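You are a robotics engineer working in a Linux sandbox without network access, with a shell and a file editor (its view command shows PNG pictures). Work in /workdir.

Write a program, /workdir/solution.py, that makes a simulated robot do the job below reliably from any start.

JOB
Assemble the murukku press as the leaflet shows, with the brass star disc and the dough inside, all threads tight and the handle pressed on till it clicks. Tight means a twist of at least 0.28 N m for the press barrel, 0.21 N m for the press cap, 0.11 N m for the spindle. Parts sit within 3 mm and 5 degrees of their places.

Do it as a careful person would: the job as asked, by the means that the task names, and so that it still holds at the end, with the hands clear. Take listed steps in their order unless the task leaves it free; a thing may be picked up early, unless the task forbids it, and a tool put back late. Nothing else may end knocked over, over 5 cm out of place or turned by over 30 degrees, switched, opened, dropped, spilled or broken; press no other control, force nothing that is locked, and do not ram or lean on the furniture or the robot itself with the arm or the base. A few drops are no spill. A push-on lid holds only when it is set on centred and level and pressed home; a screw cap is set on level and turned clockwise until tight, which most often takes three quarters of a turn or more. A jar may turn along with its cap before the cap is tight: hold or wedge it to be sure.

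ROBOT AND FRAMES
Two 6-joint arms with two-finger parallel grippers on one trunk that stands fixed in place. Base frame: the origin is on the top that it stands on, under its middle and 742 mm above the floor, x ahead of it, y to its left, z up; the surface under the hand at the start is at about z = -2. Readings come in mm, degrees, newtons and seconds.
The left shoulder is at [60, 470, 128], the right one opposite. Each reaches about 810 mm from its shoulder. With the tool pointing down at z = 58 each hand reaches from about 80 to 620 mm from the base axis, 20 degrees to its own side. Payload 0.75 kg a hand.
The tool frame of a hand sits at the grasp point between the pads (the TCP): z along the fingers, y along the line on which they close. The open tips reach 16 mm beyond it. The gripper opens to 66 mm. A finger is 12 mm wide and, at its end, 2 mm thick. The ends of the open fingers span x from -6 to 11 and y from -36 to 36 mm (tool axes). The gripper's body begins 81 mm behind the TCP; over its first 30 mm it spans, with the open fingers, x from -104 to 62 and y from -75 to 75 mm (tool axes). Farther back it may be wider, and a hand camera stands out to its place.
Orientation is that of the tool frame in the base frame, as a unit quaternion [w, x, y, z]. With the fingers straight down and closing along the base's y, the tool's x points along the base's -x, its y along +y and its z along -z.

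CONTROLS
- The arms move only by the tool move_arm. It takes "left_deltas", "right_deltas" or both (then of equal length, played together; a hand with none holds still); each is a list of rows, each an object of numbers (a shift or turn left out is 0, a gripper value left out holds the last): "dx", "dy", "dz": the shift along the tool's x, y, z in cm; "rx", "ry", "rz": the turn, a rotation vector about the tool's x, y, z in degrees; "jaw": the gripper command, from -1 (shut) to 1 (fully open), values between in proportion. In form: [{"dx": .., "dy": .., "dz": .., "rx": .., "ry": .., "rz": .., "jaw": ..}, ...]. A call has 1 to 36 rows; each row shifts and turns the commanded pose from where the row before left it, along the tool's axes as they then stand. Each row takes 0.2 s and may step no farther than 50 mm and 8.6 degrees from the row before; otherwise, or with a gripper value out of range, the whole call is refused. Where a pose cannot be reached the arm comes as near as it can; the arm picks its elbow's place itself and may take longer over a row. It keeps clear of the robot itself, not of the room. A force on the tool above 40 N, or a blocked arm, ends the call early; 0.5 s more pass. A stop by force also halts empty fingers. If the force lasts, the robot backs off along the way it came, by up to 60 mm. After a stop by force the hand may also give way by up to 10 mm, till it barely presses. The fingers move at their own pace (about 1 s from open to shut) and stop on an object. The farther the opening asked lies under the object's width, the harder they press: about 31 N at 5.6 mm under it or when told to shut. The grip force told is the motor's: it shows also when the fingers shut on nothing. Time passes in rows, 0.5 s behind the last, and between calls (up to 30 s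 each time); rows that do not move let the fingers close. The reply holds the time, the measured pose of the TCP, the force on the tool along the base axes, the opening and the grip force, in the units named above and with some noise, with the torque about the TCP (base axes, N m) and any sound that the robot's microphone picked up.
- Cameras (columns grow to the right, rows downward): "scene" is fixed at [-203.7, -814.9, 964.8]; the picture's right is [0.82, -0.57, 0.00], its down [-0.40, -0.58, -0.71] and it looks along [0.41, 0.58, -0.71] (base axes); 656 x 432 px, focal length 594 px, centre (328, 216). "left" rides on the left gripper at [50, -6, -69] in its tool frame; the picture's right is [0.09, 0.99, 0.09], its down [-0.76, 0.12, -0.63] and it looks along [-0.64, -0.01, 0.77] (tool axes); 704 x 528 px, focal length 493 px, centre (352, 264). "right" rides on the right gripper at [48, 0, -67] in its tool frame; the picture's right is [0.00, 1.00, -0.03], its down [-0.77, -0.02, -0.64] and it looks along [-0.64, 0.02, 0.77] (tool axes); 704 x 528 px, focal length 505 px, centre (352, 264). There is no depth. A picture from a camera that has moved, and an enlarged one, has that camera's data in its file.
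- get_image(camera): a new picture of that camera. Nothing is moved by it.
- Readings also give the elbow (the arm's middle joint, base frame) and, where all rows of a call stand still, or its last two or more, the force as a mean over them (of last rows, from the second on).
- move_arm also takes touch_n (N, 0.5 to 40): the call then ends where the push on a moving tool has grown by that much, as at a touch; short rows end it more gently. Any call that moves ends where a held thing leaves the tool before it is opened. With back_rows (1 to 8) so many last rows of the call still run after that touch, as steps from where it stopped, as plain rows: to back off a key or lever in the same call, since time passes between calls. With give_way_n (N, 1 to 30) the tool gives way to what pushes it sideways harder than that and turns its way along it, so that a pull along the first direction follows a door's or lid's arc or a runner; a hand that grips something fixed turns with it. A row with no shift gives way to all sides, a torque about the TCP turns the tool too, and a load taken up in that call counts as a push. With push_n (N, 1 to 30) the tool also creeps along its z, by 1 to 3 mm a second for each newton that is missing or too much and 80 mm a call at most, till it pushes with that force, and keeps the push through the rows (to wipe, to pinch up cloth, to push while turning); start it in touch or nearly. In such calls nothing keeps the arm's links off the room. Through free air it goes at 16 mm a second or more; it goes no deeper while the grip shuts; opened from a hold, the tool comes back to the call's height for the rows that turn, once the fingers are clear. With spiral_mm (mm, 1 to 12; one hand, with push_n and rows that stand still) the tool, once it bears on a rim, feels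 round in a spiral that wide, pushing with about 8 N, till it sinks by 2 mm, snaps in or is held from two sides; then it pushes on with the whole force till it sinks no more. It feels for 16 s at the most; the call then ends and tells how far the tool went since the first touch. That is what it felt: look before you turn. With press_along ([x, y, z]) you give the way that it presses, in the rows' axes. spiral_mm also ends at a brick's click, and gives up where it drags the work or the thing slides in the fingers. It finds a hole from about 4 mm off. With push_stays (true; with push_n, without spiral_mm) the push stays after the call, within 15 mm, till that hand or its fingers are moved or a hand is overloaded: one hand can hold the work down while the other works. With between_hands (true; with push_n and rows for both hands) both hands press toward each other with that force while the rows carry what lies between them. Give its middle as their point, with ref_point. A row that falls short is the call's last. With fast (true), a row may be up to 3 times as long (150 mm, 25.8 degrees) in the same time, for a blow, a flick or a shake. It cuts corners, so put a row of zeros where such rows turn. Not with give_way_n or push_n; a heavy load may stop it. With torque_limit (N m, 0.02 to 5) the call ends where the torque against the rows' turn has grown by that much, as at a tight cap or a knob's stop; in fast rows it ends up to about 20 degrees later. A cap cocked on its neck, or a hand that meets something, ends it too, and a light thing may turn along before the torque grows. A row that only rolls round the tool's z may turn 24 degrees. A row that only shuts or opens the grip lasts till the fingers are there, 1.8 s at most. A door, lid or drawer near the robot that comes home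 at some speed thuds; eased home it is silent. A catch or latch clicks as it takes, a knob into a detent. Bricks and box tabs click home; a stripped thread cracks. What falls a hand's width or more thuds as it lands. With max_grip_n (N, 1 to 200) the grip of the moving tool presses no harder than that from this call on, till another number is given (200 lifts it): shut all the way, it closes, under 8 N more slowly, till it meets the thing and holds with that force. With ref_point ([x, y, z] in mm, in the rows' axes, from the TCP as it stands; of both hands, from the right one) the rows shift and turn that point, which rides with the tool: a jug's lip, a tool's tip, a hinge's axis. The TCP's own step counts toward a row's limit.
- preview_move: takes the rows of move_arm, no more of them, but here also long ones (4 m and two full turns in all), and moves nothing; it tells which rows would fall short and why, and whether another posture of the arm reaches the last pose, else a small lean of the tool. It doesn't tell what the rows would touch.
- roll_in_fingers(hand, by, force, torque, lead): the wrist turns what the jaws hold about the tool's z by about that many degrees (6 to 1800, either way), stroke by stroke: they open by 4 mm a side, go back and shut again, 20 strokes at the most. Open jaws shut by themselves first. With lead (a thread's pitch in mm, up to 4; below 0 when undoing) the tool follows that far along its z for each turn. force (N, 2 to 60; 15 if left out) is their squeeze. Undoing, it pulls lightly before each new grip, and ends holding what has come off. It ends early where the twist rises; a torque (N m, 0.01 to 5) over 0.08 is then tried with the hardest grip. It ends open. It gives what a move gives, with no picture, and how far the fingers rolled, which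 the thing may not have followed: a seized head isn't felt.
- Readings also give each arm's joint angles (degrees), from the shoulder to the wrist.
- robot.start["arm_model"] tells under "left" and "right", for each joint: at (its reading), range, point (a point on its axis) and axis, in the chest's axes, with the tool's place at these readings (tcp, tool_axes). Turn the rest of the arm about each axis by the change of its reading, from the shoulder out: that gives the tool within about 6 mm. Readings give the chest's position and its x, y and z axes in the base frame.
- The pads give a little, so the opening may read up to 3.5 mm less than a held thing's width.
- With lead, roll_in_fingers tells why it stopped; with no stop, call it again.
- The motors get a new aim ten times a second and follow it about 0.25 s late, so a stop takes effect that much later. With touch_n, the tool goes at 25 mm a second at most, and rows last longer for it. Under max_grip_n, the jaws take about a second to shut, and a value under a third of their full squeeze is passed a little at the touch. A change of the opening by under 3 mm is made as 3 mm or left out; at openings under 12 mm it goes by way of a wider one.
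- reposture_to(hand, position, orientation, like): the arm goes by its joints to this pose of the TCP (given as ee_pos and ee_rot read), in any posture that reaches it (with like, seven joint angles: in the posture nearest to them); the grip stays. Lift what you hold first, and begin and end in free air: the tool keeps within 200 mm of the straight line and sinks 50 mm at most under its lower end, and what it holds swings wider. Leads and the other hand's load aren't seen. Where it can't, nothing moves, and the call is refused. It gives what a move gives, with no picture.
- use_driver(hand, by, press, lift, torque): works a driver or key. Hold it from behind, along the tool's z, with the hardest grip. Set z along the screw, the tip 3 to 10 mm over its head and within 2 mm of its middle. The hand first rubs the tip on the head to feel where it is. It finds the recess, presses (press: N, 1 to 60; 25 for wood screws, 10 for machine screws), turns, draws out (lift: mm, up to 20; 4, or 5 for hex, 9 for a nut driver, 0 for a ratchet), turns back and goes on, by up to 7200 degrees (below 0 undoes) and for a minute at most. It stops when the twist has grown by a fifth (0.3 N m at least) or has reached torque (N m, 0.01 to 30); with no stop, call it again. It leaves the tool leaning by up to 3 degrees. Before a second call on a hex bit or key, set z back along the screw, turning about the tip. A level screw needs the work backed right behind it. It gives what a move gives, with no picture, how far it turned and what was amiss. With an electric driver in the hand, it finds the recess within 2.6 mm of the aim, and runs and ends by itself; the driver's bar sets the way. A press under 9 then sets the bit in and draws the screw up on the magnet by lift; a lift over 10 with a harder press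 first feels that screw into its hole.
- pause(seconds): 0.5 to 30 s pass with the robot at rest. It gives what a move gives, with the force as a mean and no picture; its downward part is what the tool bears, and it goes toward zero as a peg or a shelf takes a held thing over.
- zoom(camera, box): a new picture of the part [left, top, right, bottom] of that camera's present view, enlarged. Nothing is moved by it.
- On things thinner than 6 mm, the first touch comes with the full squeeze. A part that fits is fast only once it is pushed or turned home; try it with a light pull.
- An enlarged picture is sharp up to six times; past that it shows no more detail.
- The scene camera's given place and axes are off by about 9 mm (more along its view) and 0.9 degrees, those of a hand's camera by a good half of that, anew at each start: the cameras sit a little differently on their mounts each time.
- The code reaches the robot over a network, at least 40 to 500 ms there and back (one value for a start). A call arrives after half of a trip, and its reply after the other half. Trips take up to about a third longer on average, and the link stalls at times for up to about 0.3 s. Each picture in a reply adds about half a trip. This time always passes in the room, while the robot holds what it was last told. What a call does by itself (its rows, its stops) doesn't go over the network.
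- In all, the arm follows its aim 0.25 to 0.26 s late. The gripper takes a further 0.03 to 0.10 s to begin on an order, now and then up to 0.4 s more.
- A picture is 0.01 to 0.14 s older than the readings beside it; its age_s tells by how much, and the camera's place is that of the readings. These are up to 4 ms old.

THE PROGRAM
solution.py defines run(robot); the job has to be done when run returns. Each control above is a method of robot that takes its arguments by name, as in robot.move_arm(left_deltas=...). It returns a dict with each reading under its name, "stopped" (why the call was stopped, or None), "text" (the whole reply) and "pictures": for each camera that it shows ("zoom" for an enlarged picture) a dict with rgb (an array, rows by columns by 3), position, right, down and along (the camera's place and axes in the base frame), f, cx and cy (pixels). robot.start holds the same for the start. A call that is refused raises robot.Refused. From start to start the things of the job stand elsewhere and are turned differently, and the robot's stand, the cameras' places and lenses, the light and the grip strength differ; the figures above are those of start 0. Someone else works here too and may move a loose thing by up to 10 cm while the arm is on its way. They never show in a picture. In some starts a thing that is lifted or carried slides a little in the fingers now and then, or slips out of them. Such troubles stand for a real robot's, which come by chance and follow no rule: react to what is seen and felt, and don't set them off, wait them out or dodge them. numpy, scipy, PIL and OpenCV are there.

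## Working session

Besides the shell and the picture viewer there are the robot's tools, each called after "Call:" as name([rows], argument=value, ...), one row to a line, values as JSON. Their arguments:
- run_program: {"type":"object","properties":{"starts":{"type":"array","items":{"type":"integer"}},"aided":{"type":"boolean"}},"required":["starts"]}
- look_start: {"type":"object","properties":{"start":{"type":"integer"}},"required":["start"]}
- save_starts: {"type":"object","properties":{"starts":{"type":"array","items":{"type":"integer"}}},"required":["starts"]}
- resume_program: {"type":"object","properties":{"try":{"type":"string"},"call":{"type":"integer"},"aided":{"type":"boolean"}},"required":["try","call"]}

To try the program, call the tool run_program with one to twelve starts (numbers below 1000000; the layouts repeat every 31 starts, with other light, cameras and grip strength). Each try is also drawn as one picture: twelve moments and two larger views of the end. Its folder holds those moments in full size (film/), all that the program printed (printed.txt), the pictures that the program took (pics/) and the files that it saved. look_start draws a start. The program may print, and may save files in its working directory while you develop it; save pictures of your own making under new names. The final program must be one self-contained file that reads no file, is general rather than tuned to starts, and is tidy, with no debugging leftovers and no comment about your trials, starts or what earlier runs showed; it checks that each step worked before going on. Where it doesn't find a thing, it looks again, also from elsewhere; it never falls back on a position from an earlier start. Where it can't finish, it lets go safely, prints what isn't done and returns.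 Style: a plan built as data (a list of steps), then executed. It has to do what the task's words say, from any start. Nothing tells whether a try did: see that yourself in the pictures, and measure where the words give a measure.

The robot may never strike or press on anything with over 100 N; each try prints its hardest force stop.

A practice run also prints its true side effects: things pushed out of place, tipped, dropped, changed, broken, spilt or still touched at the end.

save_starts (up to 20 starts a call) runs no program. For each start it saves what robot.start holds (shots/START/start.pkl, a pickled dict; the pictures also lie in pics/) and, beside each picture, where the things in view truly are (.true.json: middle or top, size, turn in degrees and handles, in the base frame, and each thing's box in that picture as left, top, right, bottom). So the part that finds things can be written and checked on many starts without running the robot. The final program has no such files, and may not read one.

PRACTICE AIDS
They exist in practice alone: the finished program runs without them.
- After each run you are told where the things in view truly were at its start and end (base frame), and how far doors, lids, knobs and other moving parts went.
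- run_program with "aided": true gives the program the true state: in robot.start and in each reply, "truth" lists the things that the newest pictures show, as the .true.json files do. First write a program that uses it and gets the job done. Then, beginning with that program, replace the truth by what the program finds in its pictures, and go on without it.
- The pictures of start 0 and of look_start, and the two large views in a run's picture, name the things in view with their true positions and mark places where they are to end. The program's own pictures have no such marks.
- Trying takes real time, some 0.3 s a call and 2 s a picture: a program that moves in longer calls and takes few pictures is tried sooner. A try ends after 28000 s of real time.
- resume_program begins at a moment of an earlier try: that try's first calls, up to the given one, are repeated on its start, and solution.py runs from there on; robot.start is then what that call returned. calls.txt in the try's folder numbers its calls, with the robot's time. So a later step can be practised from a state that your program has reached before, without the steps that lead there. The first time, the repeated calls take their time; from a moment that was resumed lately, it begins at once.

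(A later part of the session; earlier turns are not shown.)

```bash
cd /workdir && cat src/e_world.py src/f_site.py
```

```text
# --------------------------------------------------------------------- world

PICTURE_SLACK = np.array([0.3, 0.3, 0.3, 0.06, 0.06, 0.06])     # what the arm's model leaves unexplained
SIGHTING_SLACK = np.array([0.2, 0.3, 0.3, 0.003])               # model errors: height, tilts, size
LAID_OUT, SEATED, LOOSE, ASKEW = (0.5, 0.1), (0.8, 0.3), (4, 4), (15, 20)   # slack of a part's height and lean
MOVED_COST = 50.0
CELL = 4.0


@dataclass(eq=False)
class Placement:
    """A part during a time in which it stays put."""
    part: Part
    pose: np.ndarray
    rest: float             # expected height above the table
    slack: tuple            # how far its height and its lean may be from that
    sightings: list = field(default_factory=list)

    @property
    def at(self):
        return self.pose[:3, 3]

    @property
    def yaw(self):
        return bearing(self.pose[:3, 0])

    @property
    def toppled(self):
        return bool(self.part.lying) and tilt_of(self.pose) > TOPPLED

    @property
    def upward(self):
        """The direction on the part that should point up."""
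        axis = self.pose[:3, 2]
        return apply(pose(turn=self.part.lying[1] * unit(np.cross(axis, UP))), axis) if self.toppled else axis


class World:
    """Estimates the parts' poses, their scale, the table's height and the arms' errors together."""

    def __init__(self, arms):
        self.arms = arms
        self.table, self.scale = -4.0, 1.0
        self.placements = []
        self.current = {}
        self.mounted = {}                   # the parts of the press, and their heights at scale 1
        self.fixtures = np.zeros((0, 3))    # points on other things that stand in the way
        self.cost = 0.0

    def expect(self, part, T, rest, slack):
        """Begin a new placement of the part."""
        self.current[part] = Placement(part, T, rest, slack)
        self.placements = [p for p in self.placements if p.sightings or p in self.current.values()]
        self.placements.append(self.current[part])
        return self.current[part]

    def expect_press(self, axis):
        """The press has been handled, and stands near this point now."""
        for part, height in self.mounted.items():
            rest, topmost = self.scale * height, part is list(self.mounted)[-1]
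            placed = pose((*axis[:2], self.table + rest), (0, 0, self.current[part].yaw))
            self.expect(part, placed, rest, LOOSE if topmost else SEATED)

    def forget(self, part):
        self.mounted.pop(part, None)
        self.current.pop(part, None)

    def expect_dropped(self, part, point):
        """The part has fallen to the table from this point."""
        self.forget(part)
        self.expect(part, pose((*point[:2], self.table)), 0.0, ASKEW)

    def slack_once_moved(self, part):
        if part not in self.current:
            return LAID_OUT
        return max(self.current[part].slack, SEATED if part in self.mounted else LOOSE)

    def top_of(self, part):
        return apply(self.current[part].pose, self.scale * part.height * UP)

    def headroom(self, berth, but=None, floor=-1000.0):
        """A function that tells how far some points are above the floor and all things within berth."""
        def cells(points):
            return tuple(np.clip(np.round(points[:, :2] / CELL) + 200, 0, 399).astype(int).T)

        things = np.concatenate([self.fixtures] + [
            apply(placement.pose @ spun(turn), self.scale * part.cloud)
            for part, placement in self.current.items() if part is not but
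            for turn in ((0, 40, 80) if part is TRIPOD and not placement.sightings else (0,))])
        tops = np.full((400, 400), floor)
        np.maximum.at(tops, cells(things), things[:, 2])
        tops = cv2.dilate(tops, cv2.getStructuringElement(cv2.MORPH_ELLIPSE, [2 * round(berth / CELL) + 1] * 2))
        return lambda points: np.min(points[:, 2] - tops[cells(points)])

    def hider(self, picture, part):
        """A test for the points that the other parts hide in the picture."""
        def hidden(points):
            covered = np.zeros(len(points), bool)
            for other in self.current.values():
                if other.part is not part:
                    into = np.diag([1 / self.scale] * 3 + [1]) @ inverse(other.pose)
                    covered |= other.part.hides(apply(into, points), apply(into, picture.eye))
            return covered
        return hidden

    def spot(self, picture, part, guess, radius, expected=False):
        """The part's sighting within radius of guess, or None.

        A part that is expected there may also be in shade, mostly hidden, higher, lower or tilted.
        """
        hidden, best, shape, guesses = self.hider(picture, part), None, part, [guess]
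        if expected:
            shape = part if part.colour == "steel" else replace(part, colour="any")
            guesses += [raised(guess, height) for height in (5, -5, 10)]
            guesses += [nudged(guess, np.r_[0, 0, 0, 11 * toward(a)]) for a in range(0, 360, 60)]
        places = (place for T in guesses
                  for place in likely_places(picture, shape, T, self.scale, radius, 1 if radius <= 30 else 6, hidden))
        for place in places:
            for farther in (0, -0.04, 0.04, -0.08, 0.08):
                start = pose(farther * (place[:3, 3] + part.height * UP - picture.eye)) @ place
                fits = [fit_part(picture, part, start, self.scale, (10, 10, 10, 2, 2, 10), hidden, within)
                        for within in ((4, 1) if expected and not farther else (4,))]
                fit = max(fits, key=lambda fit: fit.quality if fit else 0)
                in_view = fit.in_view / (max(0.5, fit.exposed) if expected else 1) if fit else 0
                enough = 0.35 if expected and fit and fit.quality > SURE_FIT else 0.55
                if in_view > enough and (best is None or fit.quality > best.quality):
                    best = fit
                if in_view < 0.45 or not 0.45 < fit.quality < SURE_FIT:
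                    break
            if expected and best and best.quality > SURE_FIT:
                break
        return best if best and best.quality > GOOD_FIT - part.faint else None

    def discover(self, picture, part):
        """A full sighting of the part anywhere apart from the others, which begins a new placement; or None."""
        known = self.current.get(part)
        others = [other.at for other in self.current.values() if other is not known]
        stances = [(known.rest if known and not known.toppled else part.rest, 0)]
        if known and part.lying and part not in self.mounted:
            stances.append((self.scale * part.lying[0] + 2, part.lying[1]))
        for rest, tilt in stances:
            sighting = self.spot(picture, part, pose((300, 0, self.table + rest), (0, tilt, 0)), 510)
            if (sighting and min(sighting.in_view, sighting.quality) > 0.7
                    and all(np.linalg.norm(at - sighting.pose[:3, 3]) > 25 for at in others)):
                self.expect(part, sighting.pose, rest, self.slack_once_moved(part))
                return sighting
        return None

    def track(self, picture, part, top):
        """Where the part's top has been nudged to from where it last was, if enough of the part shows."""
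        placed = pose(top - self.top_of(part)) @ self.current[part].pose
        fit = fit_outline(picture, lambda eye: part.outline(eye, True), placed, self.scale,
                          (2, 2, 0.1, 0.05, 0.05, 0.05), (12, 8, 5, 3, 2.5), self.hider(picture, part))
        plain = fit is not None and len(fit.points) > 30 and fit.quality > 0.7 - part.faint / 2
        return top + (fit.pose - placed)[:3, 3] * (1, 1, 0) if plain else top

    def between_fingers(self, picture, part, guess):
        """Where an upright part stands between the open fingers, within a few mm of guess."""
        fit = fit_part(picture, part, guess, self.scale, (3, 3, 1.5, 0.05, 0.05, 5))
        return (fit.pose if fit and fit.quality > 0.7 else guess)[:3, 3]

    def misses(self, picture, part):
        """Whether the picture shows the part's place without the part."""
        fit = fit_outline(picture, lambda eye: part.outline(eye, True), self.current[part].pose, self.scale,
                          (2, 2, 2, 1, 1, 1), (12, 8, 5, 3.5), self.hider(picture, part))
        return fit is not None and len(fit.points) > 30 and fit.quality < 0.45

    def observe(self, picture, wanted, within=np.inf):
        """Find the wanted parts anywhere, and known ones within a distance near their places; returns those seen."""
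        sightings = {}
        for part in PARTS:
            known = self.current.get(part)
            if known and (any(sighting.picture is picture for sighting in known.sightings)
                          or part not in wanted and np.linalg.norm(self.top_of(part) - picture.eye) > within):
                continue
            sighting = known and self.spot(picture, part, known.pose, 30, part in wanted)
            if not sighting and part in wanted:
                sighting = self.discover(picture, part)
            if sighting:
                sightings[part] = sighting
        picture.shed()
        self.record(sightings)
        return sightings

    def record(self, sightings):
        """Take in one picture's sightings; one that contradicts the rest marks a moved part."""
        for part, sighting in sightings.items():
            self.current[part].sightings.append(sighting)
        allowed, suspects = self.cost + MOVED_COST + 10 * len(sightings), list(sightings)
        while suspects and self.adjust() > allowed:
            part = min(suspects, key=self.cost_without_newest)
            suspects.remove(part)
            old = self.current[part]
            new = self.expect(part, sightings[part].pose, old.rest, self.slack_once_moved(part))
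            new.sightings.append(old.sightings.pop())
            if not suspects:
                self.adjust()

    def cost_without_newest(self, part):
        sightings = self.current[part].sightings
        newest = sightings.pop()
        cost = self.adjust()
        sightings.append(newest)
        return cost

    def adjust(self):
        """Bundle adjustment over all sightings; returns the remaining cost."""
        pictures = list(dict.fromkeys(s.picture for p in self.placements for s in p.sightings))
        slots, size = {}, 2
        for owner in [*self.arms, *self.placements, *pictures]:
            width = len(ERROR_SPREAD) if isinstance(owner, Arm) else 6
            slots[owner] = np.arange(size, size + width)
            size += width
        for _ in range(8):
            normal, pull, cost = np.zeros((size, size)), np.zeros(size), 0.0
            for columns, jacobian, miss in self.conditions(slots, pictures):
                normal[np.ix_(columns, columns)] += jacobian.T @ jacobian
                pull[columns] += jacobian.T @ miss
                cost += miss @ miss
            step = np.linalg.solve(normal + 1e-4 * np.eye(size), pull)
            self.table += step[0]
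            self.scale += step[1]
            for arm in self.arms:
                arm.errors = arm.errors + step[slots[arm]]
            for placement in self.placements:
                placement.pose = nudged(placement.pose, step[slots[placement]])
            for picture in pictures:
                picture.slack = picture.slack + step[slots[picture]]
            self.cost = cost - step @ pull
            if step @ pull < 0.5:
                break
        for picture in pictures:
            picture.camera = nudged(picture.arm.camera_at(picture.q)[0], picture.slack)
        return self.cost

    def conditions(self, slots, pictures):
        """Weighted linear conditions (columns, jacobian, miss) on a step of all unknowns."""
        def prior(columns, miss, spread):
            return columns, np.diag(1 / np.asarray(spread, float)), np.asarray(miss) / spread

        yield prior([0, 1], [-4 - self.table, 1 - self.scale], (6, 0.06))
        for arm in self.arms:
            yield prior(slots[arm], -arm.errors, ERROR_SPREAD)
        camera_steps = {}
        for picture in pictures:
            camera, camera_steps[picture] = picture.arm.camera_at(picture.q)
            picture.camera = nudged(camera, picture.slack)
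            yield prior(slots[picture], -picture.slack, PICTURE_SLACK)
        for placement in self.placements:
            own = slots[placement]
            height, lean = placement.slack
            lean = max(lean, 1.0) if placement.part is SPINDLE else lean
            yield prior(own[3:], np.cross(placement.upward, UP) / RAD, (lean, lean, 30))
            gap = self.table + placement.rest - placement.at[2]
            yield [0, own[2]], np.array([[-1.0, 1.0]]) / height, np.array([gap]) / height
            for sighting in placement.sightings:
                picture = sighting.picture
                by_part, by_camera, by_scale, miss = self.edge_conditions(placement, sighting)
                yield (np.r_[own, slots[picture], slots[picture.arm], 1],
                       np.c_[by_part, by_camera, by_camera @ camera_steps[picture], by_scale], miss)

    def edge_conditions(self, placement, sighting):
        """A sighting's edges boiled down to seven conditions, allowing for model errors."""
        picture, root = sighting.picture, np.sqrt(sighting.weights)[:, None]
        points = self.facing_like(placement, sighting)
        miss = ((sighting.uv - picture.project(points)) * sighting.normals).sum(1) * root[:, 0]
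        rate = picture.edge_gradient(points, sighting.normals) * root

        def about(origin):
            return np.c_[rate, np.cross(points - origin, rate) * RAD, ((points - origin) * rate).sum(1)]

        by_part, by_camera, central = about(placement.at), -about(picture.eye), about(points.mean(0))
        basis = np.linalg.qr(central)[0].T
        errors = basis @ central[:, [2, 3, 4, 6]] * SIGHTING_SLACK
        whiten = np.linalg.solve(np.linalg.cholesky(np.eye(7) + errors @ errors.T), basis)
        return whiten @ by_part[:, :6], whiten @ by_camera[:, :6], whiten @ by_part[:, 6] / self.scale, whiten @ miss

    def facing_like(self, placement, sighting):
        """The sighting's points on the placed part, turned by its symmetry to face as they did."""
        turn = bearing(placement.pose[:3, :3].T @ sighting.pose[:3, 0])
        if placement.part.period:
            turn -= wrapped(turn, placement.part.period)
        return apply(placement.pose @ spun(turn), self.scale * sighting.points)


# --------------------------------------------------------- room on the table

GROUND = np.stack(np.meshgrid(np.arange(40, 400, CELL), np.arange(-220, 200, CELL), indexing="ij"), -1)
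MAST_BERTH = 155.0      # from the robot's middle to the axis of a turning hand


def table_room(world, pictures):
    """For each cell of GROUND, how far the bare table extends round it."""
    points = np.dstack([GROUND, np.full(GROUND.shape[:2], world.table)])
    views, votes = np.zeros((2, *GROUND.shape[:2]))
    for arm in {picture.arm for picture in pictures}:
        own = [(picture, picture.project(points)) for picture in pictures if picture.arm is arm]
        colours = np.log([sample(cv2.blur(picture.rgb.astype(np.float32), (5, 5)), uv) + 1 for picture, uv in own])
        seen = np.array([picture.shows(uv) for picture, uv in own])
        tints = np.diff(colours, axis=-1)
        bare = np.linalg.norm(tints - np.median(tints[seen], axis=0), axis=-1) < 0.12
        views += seen.sum(0)
        votes += (seen & bare).sum(0)
    bare = votes > 0.3 * views
    for leg in LEGS:
        foot = apply(world.current[TRIPOD].pose, world.scale * FOOT_CIRCLE * toward(leg))
        bare |= np.linalg.norm(points - foot, axis=-1) < 2 * FOOT_RADIUS
    return CELL * cv2.distanceTransform(cv2.medianBlur(bare.astype(np.uint8), 5), cv2.DIST_L2, 5)


def best_site(world, room, reaches):
    """The tripod's pose with most room for its feet, its hands and the arms' reaches."""
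    sites = GROUND[::2, ::2]

    def distance(point):
        return np.linalg.norm(sites - point[:2], axis=-1)

    margins = [reach - distance(arm.shoulder) for arm, reach in reaches]
    margins += [distance(other.at) - world.scale * (other.part.radius + FOOT_CIRCLE + FOOT_RADIUS)
                for other in world.current.values() if other.part is not TRIPOD]
    margins.append(distance(np.zeros(2)) - MAST_BERTH)
    options = []
    for yaw in range(0, 120, 10):
        feet = [sites + world.scale * FOOT_CIRCLE * toward(yaw + leg)[:2] for leg in LEGS]
        spare = [sample(room, (foot - GROUND[0, 0])[..., ::-1] / CELL) - world.scale * FOOT_RADIUS for foot in feet]
        cramp = np.exp(-np.array(margins + spare) / 10).sum(0)
        options.append((cramp.min(), pose((*sites.reshape(-1, 2)[cramp.argmin()], world.table), (0, 0, yaw))))
    return min(options, key=lambda option: option[0])[1]


def spare_place(world, room, arm):
    """A bare place on the table, clear of the robot and of all parts, that the arm reaches with ease."""
    def distance(point):
        return np.linalg.norm(GROUND - point[:2], axis=-1)

    margins = [distance(other.at) - FOOT_CIRCLE - FOOT_RADIUS for other in world.current.values()]
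    margin = np.min(margins + [room, GROUND[..., 0] + 60 - MAST_BERTH], axis=0)
    merit = margin.clip(None, 60) - abs(distance(arm.shoulder) - 0.7 * SPAN) / 10
    return np.r_[GROUND.reshape(-1, 2)[merit.argmax()], world.table]
```

```bash
cd /workdir && cat src/a_head.py src/b_shapes.py; cat dev/drop.py; cat tools/ed.py
```

```text
"""Assemble the murukku press.

The hand cameras find the parts by fitting edge models to their pictures. The
same fits calibrate the arms, whose readings are off by millimetres and degrees.
Lengths are in mm, angles in degrees, poses are 4 x 4 matrices in the base frame.
"""
import re
from contextlib import suppress
from copy import copy
from dataclasses import dataclass, field, replace
from functools import cached_property
from itertools import product

import cv2
import numpy as np
from scipy.spatial.transform import Rotation


class Failure(Exception):
    """A step did not work."""


class Stopped(Failure):
    """The robot ended a move early."""


class Missing(Failure):
    """A part is not where it was looked for."""


# ------------------------------------------------------------------ geometry

RAD = np.pi / 180
UP = np.array([0.0, 0.0, 1.0])


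def pose(at=(0, 0, 0), turn=(0, 0, 0)):
    T = np.eye(4)
    T[:3, :3] = cv2.Rodrigues(np.asarray(turn, float) * RAD)[0]
    T[:3, 3] = at
    return T


def pose_from_axes(at, axes):
    u, _, v = np.linalg.svd(np.array(axes, float).T)
    T = pose(at)
    T[:3, :3] = u @ v
    return T


def inverse(T):
    return np.linalg.inv(T)


def apply(T, points):
    return np.asarray(points, float) @ T[:3, :3].T + T[:3, 3]


def nudged(T, step):
    """T shifted by step[:3] and turned about its own origin by step[3:]."""
    out = pose(turn=step[3:]) @ T
    out[:3, 3] = T[:3, 3] + step[:3]
    return out


def difference(A, B):
    """The step that nudges B onto A."""
    turn = Rotation.from_matrix(A[:3, :3] @ B[:3, :3].T).as_rotvec(degrees=True)
    return np.r_[A[:3, 3] - B[:3, 3], turn]


def raised(T, height):
    return pose((0, 0, height)) @ T


def at_height(T, height):
    return raised(T, height - T[2, 3])


def spun(degrees):
    return pose(turn=(0, 0, degrees))


def pointing_down(at, heading):
    """Tool pose with the fingers down and the camera looking along heading."""
    return pose(at, (0, 0, heading)) @ pose(turn=(0, 180, 0))


def bearing(vector):
    return np.arctan2(vector[1], vector[0]) / RAD


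def heading_of(tool):
    return bearing(-tool[:3, 0])


def toward(heading):
    return np.array([np.cos(heading * RAD), np.sin(heading * RAD), 0.0])


def wrapped(angle, period=360):
    return (angle + period / 2) % period - period / 2


def tilt_of(T):
    return np.arccos(np.clip(T[2, 2], -1, 1)) / RAD


def unit(v):
    return v / (np.linalg.norm(v, axis=-1, keepdims=True) + 1e-12)


def flat_distance(a, b):
    return float(np.hypot(a[0] - b[0], a[1] - b[1]))


def hinge_steps(axes, points, origin):
    """Columns: how one degree about each hinge nudges a frame at origin."""
    return np.r_[np.cross(axes, origin - points).T * RAD, np.transpose(axes)]


def slide_steps(axes):
    return np.r_[np.transpose(axes), np.zeros((3, len(axes)))]


# -------------------------------------------------------------------- shapes
# A solid gives the edges that it shows to an eye, as (points, tangents), and
# tells which points it hides from that eye.

SKIN = 0.05


def segment(a, b, count):
    along = (np.arange(count)[:, None] + 0.8) / (count + 0.6)
    return a + along * (b - a), np.tile(unit(b - a), (count, 1))


def rounded(points, one, other, fillet, eye):
    """Where a rounded edge between faces with these normals shows, and if it is a silhouette."""
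    facing_one = ((eye - points) * one).sum(1, keepdims=True)
    facing_other = ((eye - points) * other).sum(1, keepdims=True)
    silhouette = facing_one * facing_other < 0
    normal = np.where(silhouette, abs(facing_other) * one + abs(facing_one) * other, one + other)
    return points + fillet * (unit(normal) - one - other), silhouette[:, 0]


class Tube:
    """Upright tube. shows: o/O outer rim below/above, i/I inner rim, s sides."""

    def __init__(self, inner, outer, bottom, top, shows, fillet=0.0, at=(0, 0, 0)):
        self.inner, self.outer, self.bottom, self.top = inner, outer, bottom, top
        self.shows, self.fillet, self.at = shows, fillet, np.array(at, float)

    def edges(self, eye):
        rims = {"o": (self.outer, self.bottom), "O": (self.outer, self.top),
                "i": (self.inner, self.bottom), "I": (self.inner, self.top)}
        for key, (radius, z) in rims.items():
            if key in self.shows:
                count = 64 if radius > 16 else 28
                angle = (np.arange(count) + 0.5) * 2 * np.pi / count
                out = np.c_[np.cos(angle), np.sin(angle), np.zeros(count)]
                points, tangents = self.at + radius * out + z * UP, np.cross(UP, out)
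                if self.fillet and key in "oO":
                    points, silhouette = rounded(points, out, UP if key == "O" else -UP, self.fillet, eye)
                    sharp = silhouette | (self.fillet < 1)
                    points, tangents = points[sharp], tangents[sharp]
                yield points, tangents
        if "s" in self.shows:
            half = np.arccos(min(1, self.outer / (flat_distance(eye, self.at) + 1e-9))) / RAD
            count = 12 if self.top - self.bottom > 24 else 5
            for side in (half, -half):
                foot = self.at + self.outer * toward(bearing(eye - self.at) + side)
                yield segment(foot + self.bottom * UP, foot + self.top * UP, count)

    def hides(self, points, eye):
        start, ray = points - self.at, eye - points
        rise = np.where(abs(ray[:, 2]) < 1e-9, 1e-9, ray[:, 2])
        skin = SKIN + 0.3 * self.fillet
        a = (self.bottom + skin - start[:, 2]) / rise
        b = (self.top - skin - start[:, 2]) / rise
        enter, leave = np.minimum(a, b).clip(0), np.maximum(a, b).clip(None, 1)
        start, ray = start[:, :2], ray[:, :2]
        nearest = np.clip(-(start * ray).sum(1) / ((ray ** 2).sum(1) + 1e-9), enter, leave)
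        radius = [np.linalg.norm(start + t[:, None] * ray, axis=1) for t in (nearest, enter, leave)]
        return ((enter < leave) & (radius[0] < self.outer - skin)
                & (np.maximum(radius[1], radius[2]) > self.inner + SKIN))


class Prism:
    """Upright regular prism with a corner at the given bearing."""

    def __init__(self, sides, radius, bottom, top, corner):
        angles = corner + np.arange(sides) * 360 / sides
        self.corners = np.array([radius * toward(a) for a in angles])
        self.bottom, self.top = bottom * UP, top * UP
        self.normals = np.array([toward(a + 180 / sides) for a in angles] + [UP, -UP])
        self.levels = np.r_[[radius * np.cos(np.pi / sides)] * sides, top, -bottom]

    def edges(self, eye):
        for a, b in zip(self.corners, np.roll(self.corners, 1, 0)):
            yield segment(a + self.top, b + self.top, 5)
            yield segment(a + self.bottom, b + self.bottom, 5)
            yield segment(a + self.bottom, a + self.top, 3)

    def hides(self, points, eye):
        rate = (eye - points) @ self.normals.T
        t = (self.levels - SKIN - points @ self.normals.T) / np.where(abs(rate) < 1e-9, 1e-9, rate)
        return np.where(rate < 0, t, 0).max(1).clip(0) < np.where(rate >= 0, t, 1).min(1).clip(None, 1)


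class Rod:
    """Round bar between two points."""

    def __init__(self, a, b, radius):
        self.a, self.b, self.radius = np.array(a, float), np.array(b, float), radius

    def edges(self, eye):
        side = self.radius * unit(np.cross(self.b - self.a, eye - self.a))
        yield segment(self.a + side, self.b + side, 6)
        yield segment(self.a - side, self.b - side, 6)

    def hides(self, points, eye):
        ray = unit(eye - points)[:, None]
        centres = np.linspace(self.a, self.b, 10)[None] - points[:, None]
        ahead = (centres * ray).sum(2, keepdims=True).clip(0)
        return np.linalg.norm(centres - ahead * ray, axis=2).min(1) < self.radius - 0.2


class Block:
    """Box with rounded edges."""

    def __init__(self, centre, half, fillet):
        self.centre, self.half, self.fillet = np.array(centre, float), np.array(half, float), fillet
        self.normals = np.r_[np.eye(3), -np.eye(3)]
        self.levels = np.tile(self.half, 2) - 0.3 * fillet + self.normals @ self.centre

    def edges(self, eye):
        for axis, first, second in product(range(3), (1, -1), (1, -1)):
            along, one, other = np.roll(np.eye(3), -axis, 0) * [[1], [first], [second]]
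            middle, reach = self.centre + (one + other) * self.half, along * (self.half - self.fillet)
            points, tangents = segment(middle - reach, middle + reach, int(reach.sum() / 2) + 2)
            points, silhouette = rounded(points, one, other, self.fillet, eye)
            yield points[silhouette], tangents[silhouette]

    hides = Prism.hides


class Star:
    """Outline of a six-pointed opening."""

    def __init__(self, centre, outer, inner, point):
        self.corners = np.array([centre + (inner if k % 2 else outer) * toward(point + 30 * k)
                                 for k in range(12)])

    def edges(self, eye):
        following = np.roll(self.corners, 1, 0)
        yield (self.corners + following) / 2, unit(following - self.corners)

    def hides(self, points, eye):
        return np.zeros(len(points), bool)


@dataclass(eq=False)
class Part:
    """A thing at scale 1, with its origin under its middle."""
    name: str
    round_solids: list
    other_solids: list
    period: float       # it looks the same after this turn; 0 if it is round
    radius: float
    height: float
    rest: float         # height above the table at which it is laid out
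    colour: str
    patch: tuple        # radius and height of a circle on it that has this colour
    lying: tuple = ()   # height of its origin and its tilt when it has toppled, if it is tall enough for that
    faint: float = 0.0  # share of its edges that may show double, or fade into a steel tray
    warp: np.ndarray = field(default_factory=lambda: np.eye(3))

    @cached_property
    def cloud(self):
        """Points all round the part, about 8 mm apart."""
        points = np.concatenate([points for solid in self.round_solids + self.other_solids
                                 for a in range(20, 360, 90) for points, _ in solid.edges(500 * (toward(a) + UP))])
        points = np.r_[[[0, 0, 0], [0, 0, self.height]], points]
        return points[np.unique(np.round(points / (8, 8, 4)), axis=0, return_index=True)[1]]

    def outline(self, eye, only_round=False):
        eye = np.linalg.solve(self.warp, eye)
        solids = self.round_solids + ([] if only_round else self.other_solids)
        edges = [edge for solid in solids for edge in solid.edges(eye)]
        points, tangents = (np.concatenate(column) for column in zip(*edges))
        seen = ~self.hides(points, eye)
        seen &= abs((unit(eye - points) * tangents).sum(1)) < 0.985
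        return points[seen] @ self.warp.T, tangents[seen] @ self.warp.T

    def hides(self, points, eye):
        return np.any([s.hides(points, eye) for s in self.round_solids + self.other_solids], axis=0)


LEGS = (90, 210, 330)
FOOT_CIRCLE, FOOT_RADIUS = 72.1, 10.7

TRIPOD = Part(
    "tripod", [Tube(28.9, 36.0, 60.7, 76.5, "oOI"), Tube(20.95, 28.9, 60.7, 65.4, "iI")],
    [solid for leg in LEGS for solid in (
        Tube(0, FOOT_RADIUS, 0, 7.1, "O", 0.6, FOOT_CIRCLE * toward(leg)),
        Rod(39.7 * toward(leg) + 62.2 * UP, 54.8 * toward(leg) + 55.6 * UP, 4.75),
        Rod(60.3 * toward(leg) + 47 * UP, 70.9 * toward(leg) + 12 * UP, 4.75))],
    120, 36.0, 76.5, 0.0, "brass", (32.5, 76.5), faint=0.1)
DISC = Part(
    "star disc", [Tube(0, 27.5, 0, 2.8, "O")],
    [Star(11.5 * toward(a) + 2.8 * UP, 6.8, 3.25, 0) for a in (0, 120, 240)],
    120, 27.5, 2.8, 12.2, "brass", (23.0, 2.8))
BARREL = Part(
    "barrel", [Tube(24.8, 27.95, 0, 85.2, "oOI"), Tube(24.8, 27.5, 10, 75, "s")], [],
    0, 28.0, 85.2, 4.0, "brass", (26.3, 85.2), lying=(28.0, 90))
DOUGH = Part(
    "dough", [Tube(0, 21.5, 0, 55, "oOs", 4.8), Tube(0, 18.5, 55, 58.0, "O")], [],
    0, 21.5, 58.0, 4.0, "dough", (12.0, 57.5), lying=(21.5, 90))
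PISTON = Part(
    "piston", [Tube(0, 24.2, 0, 7.1, "oO"), Tube(0, 8.9, 7.1, 21.9, "oOs")], [],
    0, 24.2, 24.0, 4.0, "brass", (17.0, 7.1))
CAP = Part(
    "cap", [Tube(0, 31.7, 0, 11.5, "oO", 0.7), Tube(5.25, 13.0, 11.5, 27.1, "I")],
    [Prism(6, 16.1, 11.5, 27.1, 30)],
    60, 32.0, 27.1, 4.0, "brass", (24.0, 11.5))
SPINDLE = Part(
    "spindle", [Tube(0, 4.85, 35, 69.2, "s"), Tube(0, 11.8, 69.2, 85.2, "oOs"),
                Tube(0, 3.45, 85.2, 95, "s")], [],
    0, 12.0, 98.0, 4.0, "steel", (8.0, 85.2), lying=(4.85, 84.3), faint=0.12)
HANDLE = Part(
    "handle", [Tube(0, 10.7, 0, 16.9, "O")],
    [Block((33.1 * end, 0, 8.65), (22.7, 7.7, 8.65), 4.3) for end in (1, -1)],
    180, 56.0, 18.0, 4.0, "brass", (6.0, 17.5))
PARTS = (TRIPOD, DISC, BARREL, DOUGH, PISTON, CAP, SPINDLE, HANDLE)
AS_HELD = {     # what shows of these parts from close by, in the fingers
    SPINDLE: replace(SPINDLE, round_solids=[Tube(0, 4.85, 0, 35, "os"), *SPINDLE.round_solids]),
    HANDLE: replace(HANDLE, round_solids=[Tube(0, 10.8, 0, 17.5, "O", 1.7)], period=0),
}

FINGERTIP = np.array([3.2, 0.0, 16.0])      # middle of the fingers' ends, tool frame
FULL_OPENING = 66.0


def finger_section(opening, side, back):
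    """Corners of a finger's cross-section so far behind its end, in the tool frame."""
    far, near = -5.0 - 0.361 * back, 5.05 + 0.196 * back
    inner, outer = -0.09 + 0.101 * back, 1.51 + 0.453 * back
    return FINGERTIP + [[x, side * (opening / 2 + y), -back]
                        for x, y in ((far, inner), (near, inner), (near, outer), (far, outer))]


def finger_outline(opening):
    edges = []
    for side in (1, -1):
        end, root = finger_section(opening, side, 0), finger_section(opening, side, 36)
        edges += [segment(end[0], end[1], 10), segment(end[1], end[2], 2),
                  segment(end[0], root[0], 14), segment(end[2], root[2], 14)]
    return tuple(np.concatenate(column) for column in zip(*edges))


def hand_cloud(opening):
    """Points on the underside of the fingers, the camera and the gripper's body, in the tool frame."""
    fingers = [finger_section(opening, side, back) for side in (1, -1) for back in range(0, 97, 12)]
    camera = product(np.linspace(25, 80, 4), np.linspace(-31, 31, 4), [-44])
    body = product(np.linspace(-104, 62, 9), np.linspace(-75, 75, 8), [-81])
    return np.concatenate([*fingers, list(camera), list(body)])



import random as _rd
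_offer = offer
_DROPPED = set()
def offer(rig, arm, joint):
    part = joint.part
    if part in (BARREL, DOUGH, SPINDLE) and part not in _DROPPED:
        _DROPPED.add(part); _rd.seed(int(1e5 * rig.world.scale) + len(_DROPPED))
        at = arm.tool[:3, 3]; share = _rd.uniform(0.0, 0.5)
        T = pose((rig.site - at) * (share, share, 0)) @ arm.tool
        if part is SPINDLE: T = raised(T, 20)
        rig.travel(arm, T)
        T = nudged(arm.tool @ pose(FINGERTIP), np.r_[0, 0, 8, _rd.choice((-1, -1, 0.7)) * 36 * toward(heading_of(T) - 90 + _rd.uniform(-60, 60))]) @ pose(-FINGERTIP)
        arm.move(T)
        log('SABOTAGE', part.name, share, arm.tool[:3, 3])
        arm.set_opening(66); arm.robot.pause(seconds=1); arm.set_opening(0)
        raise Stopped('sabotage')
    return _offer(rig, arm, joint)
def sub(f,a,b):
    f='/workdir/'+f; s=open(f).read(); assert s.count(a)==1,(f,a,s.count(a)); open(f,'w').write(s.replace(a,b))
def between(f,a,b,new):
    f='/workdir/'+f; s=open(f).read(); i=s.index(a); j=s.index(b,i) if b else len(s); open(f,'w').write(s[:i]+new+s[j:])
```

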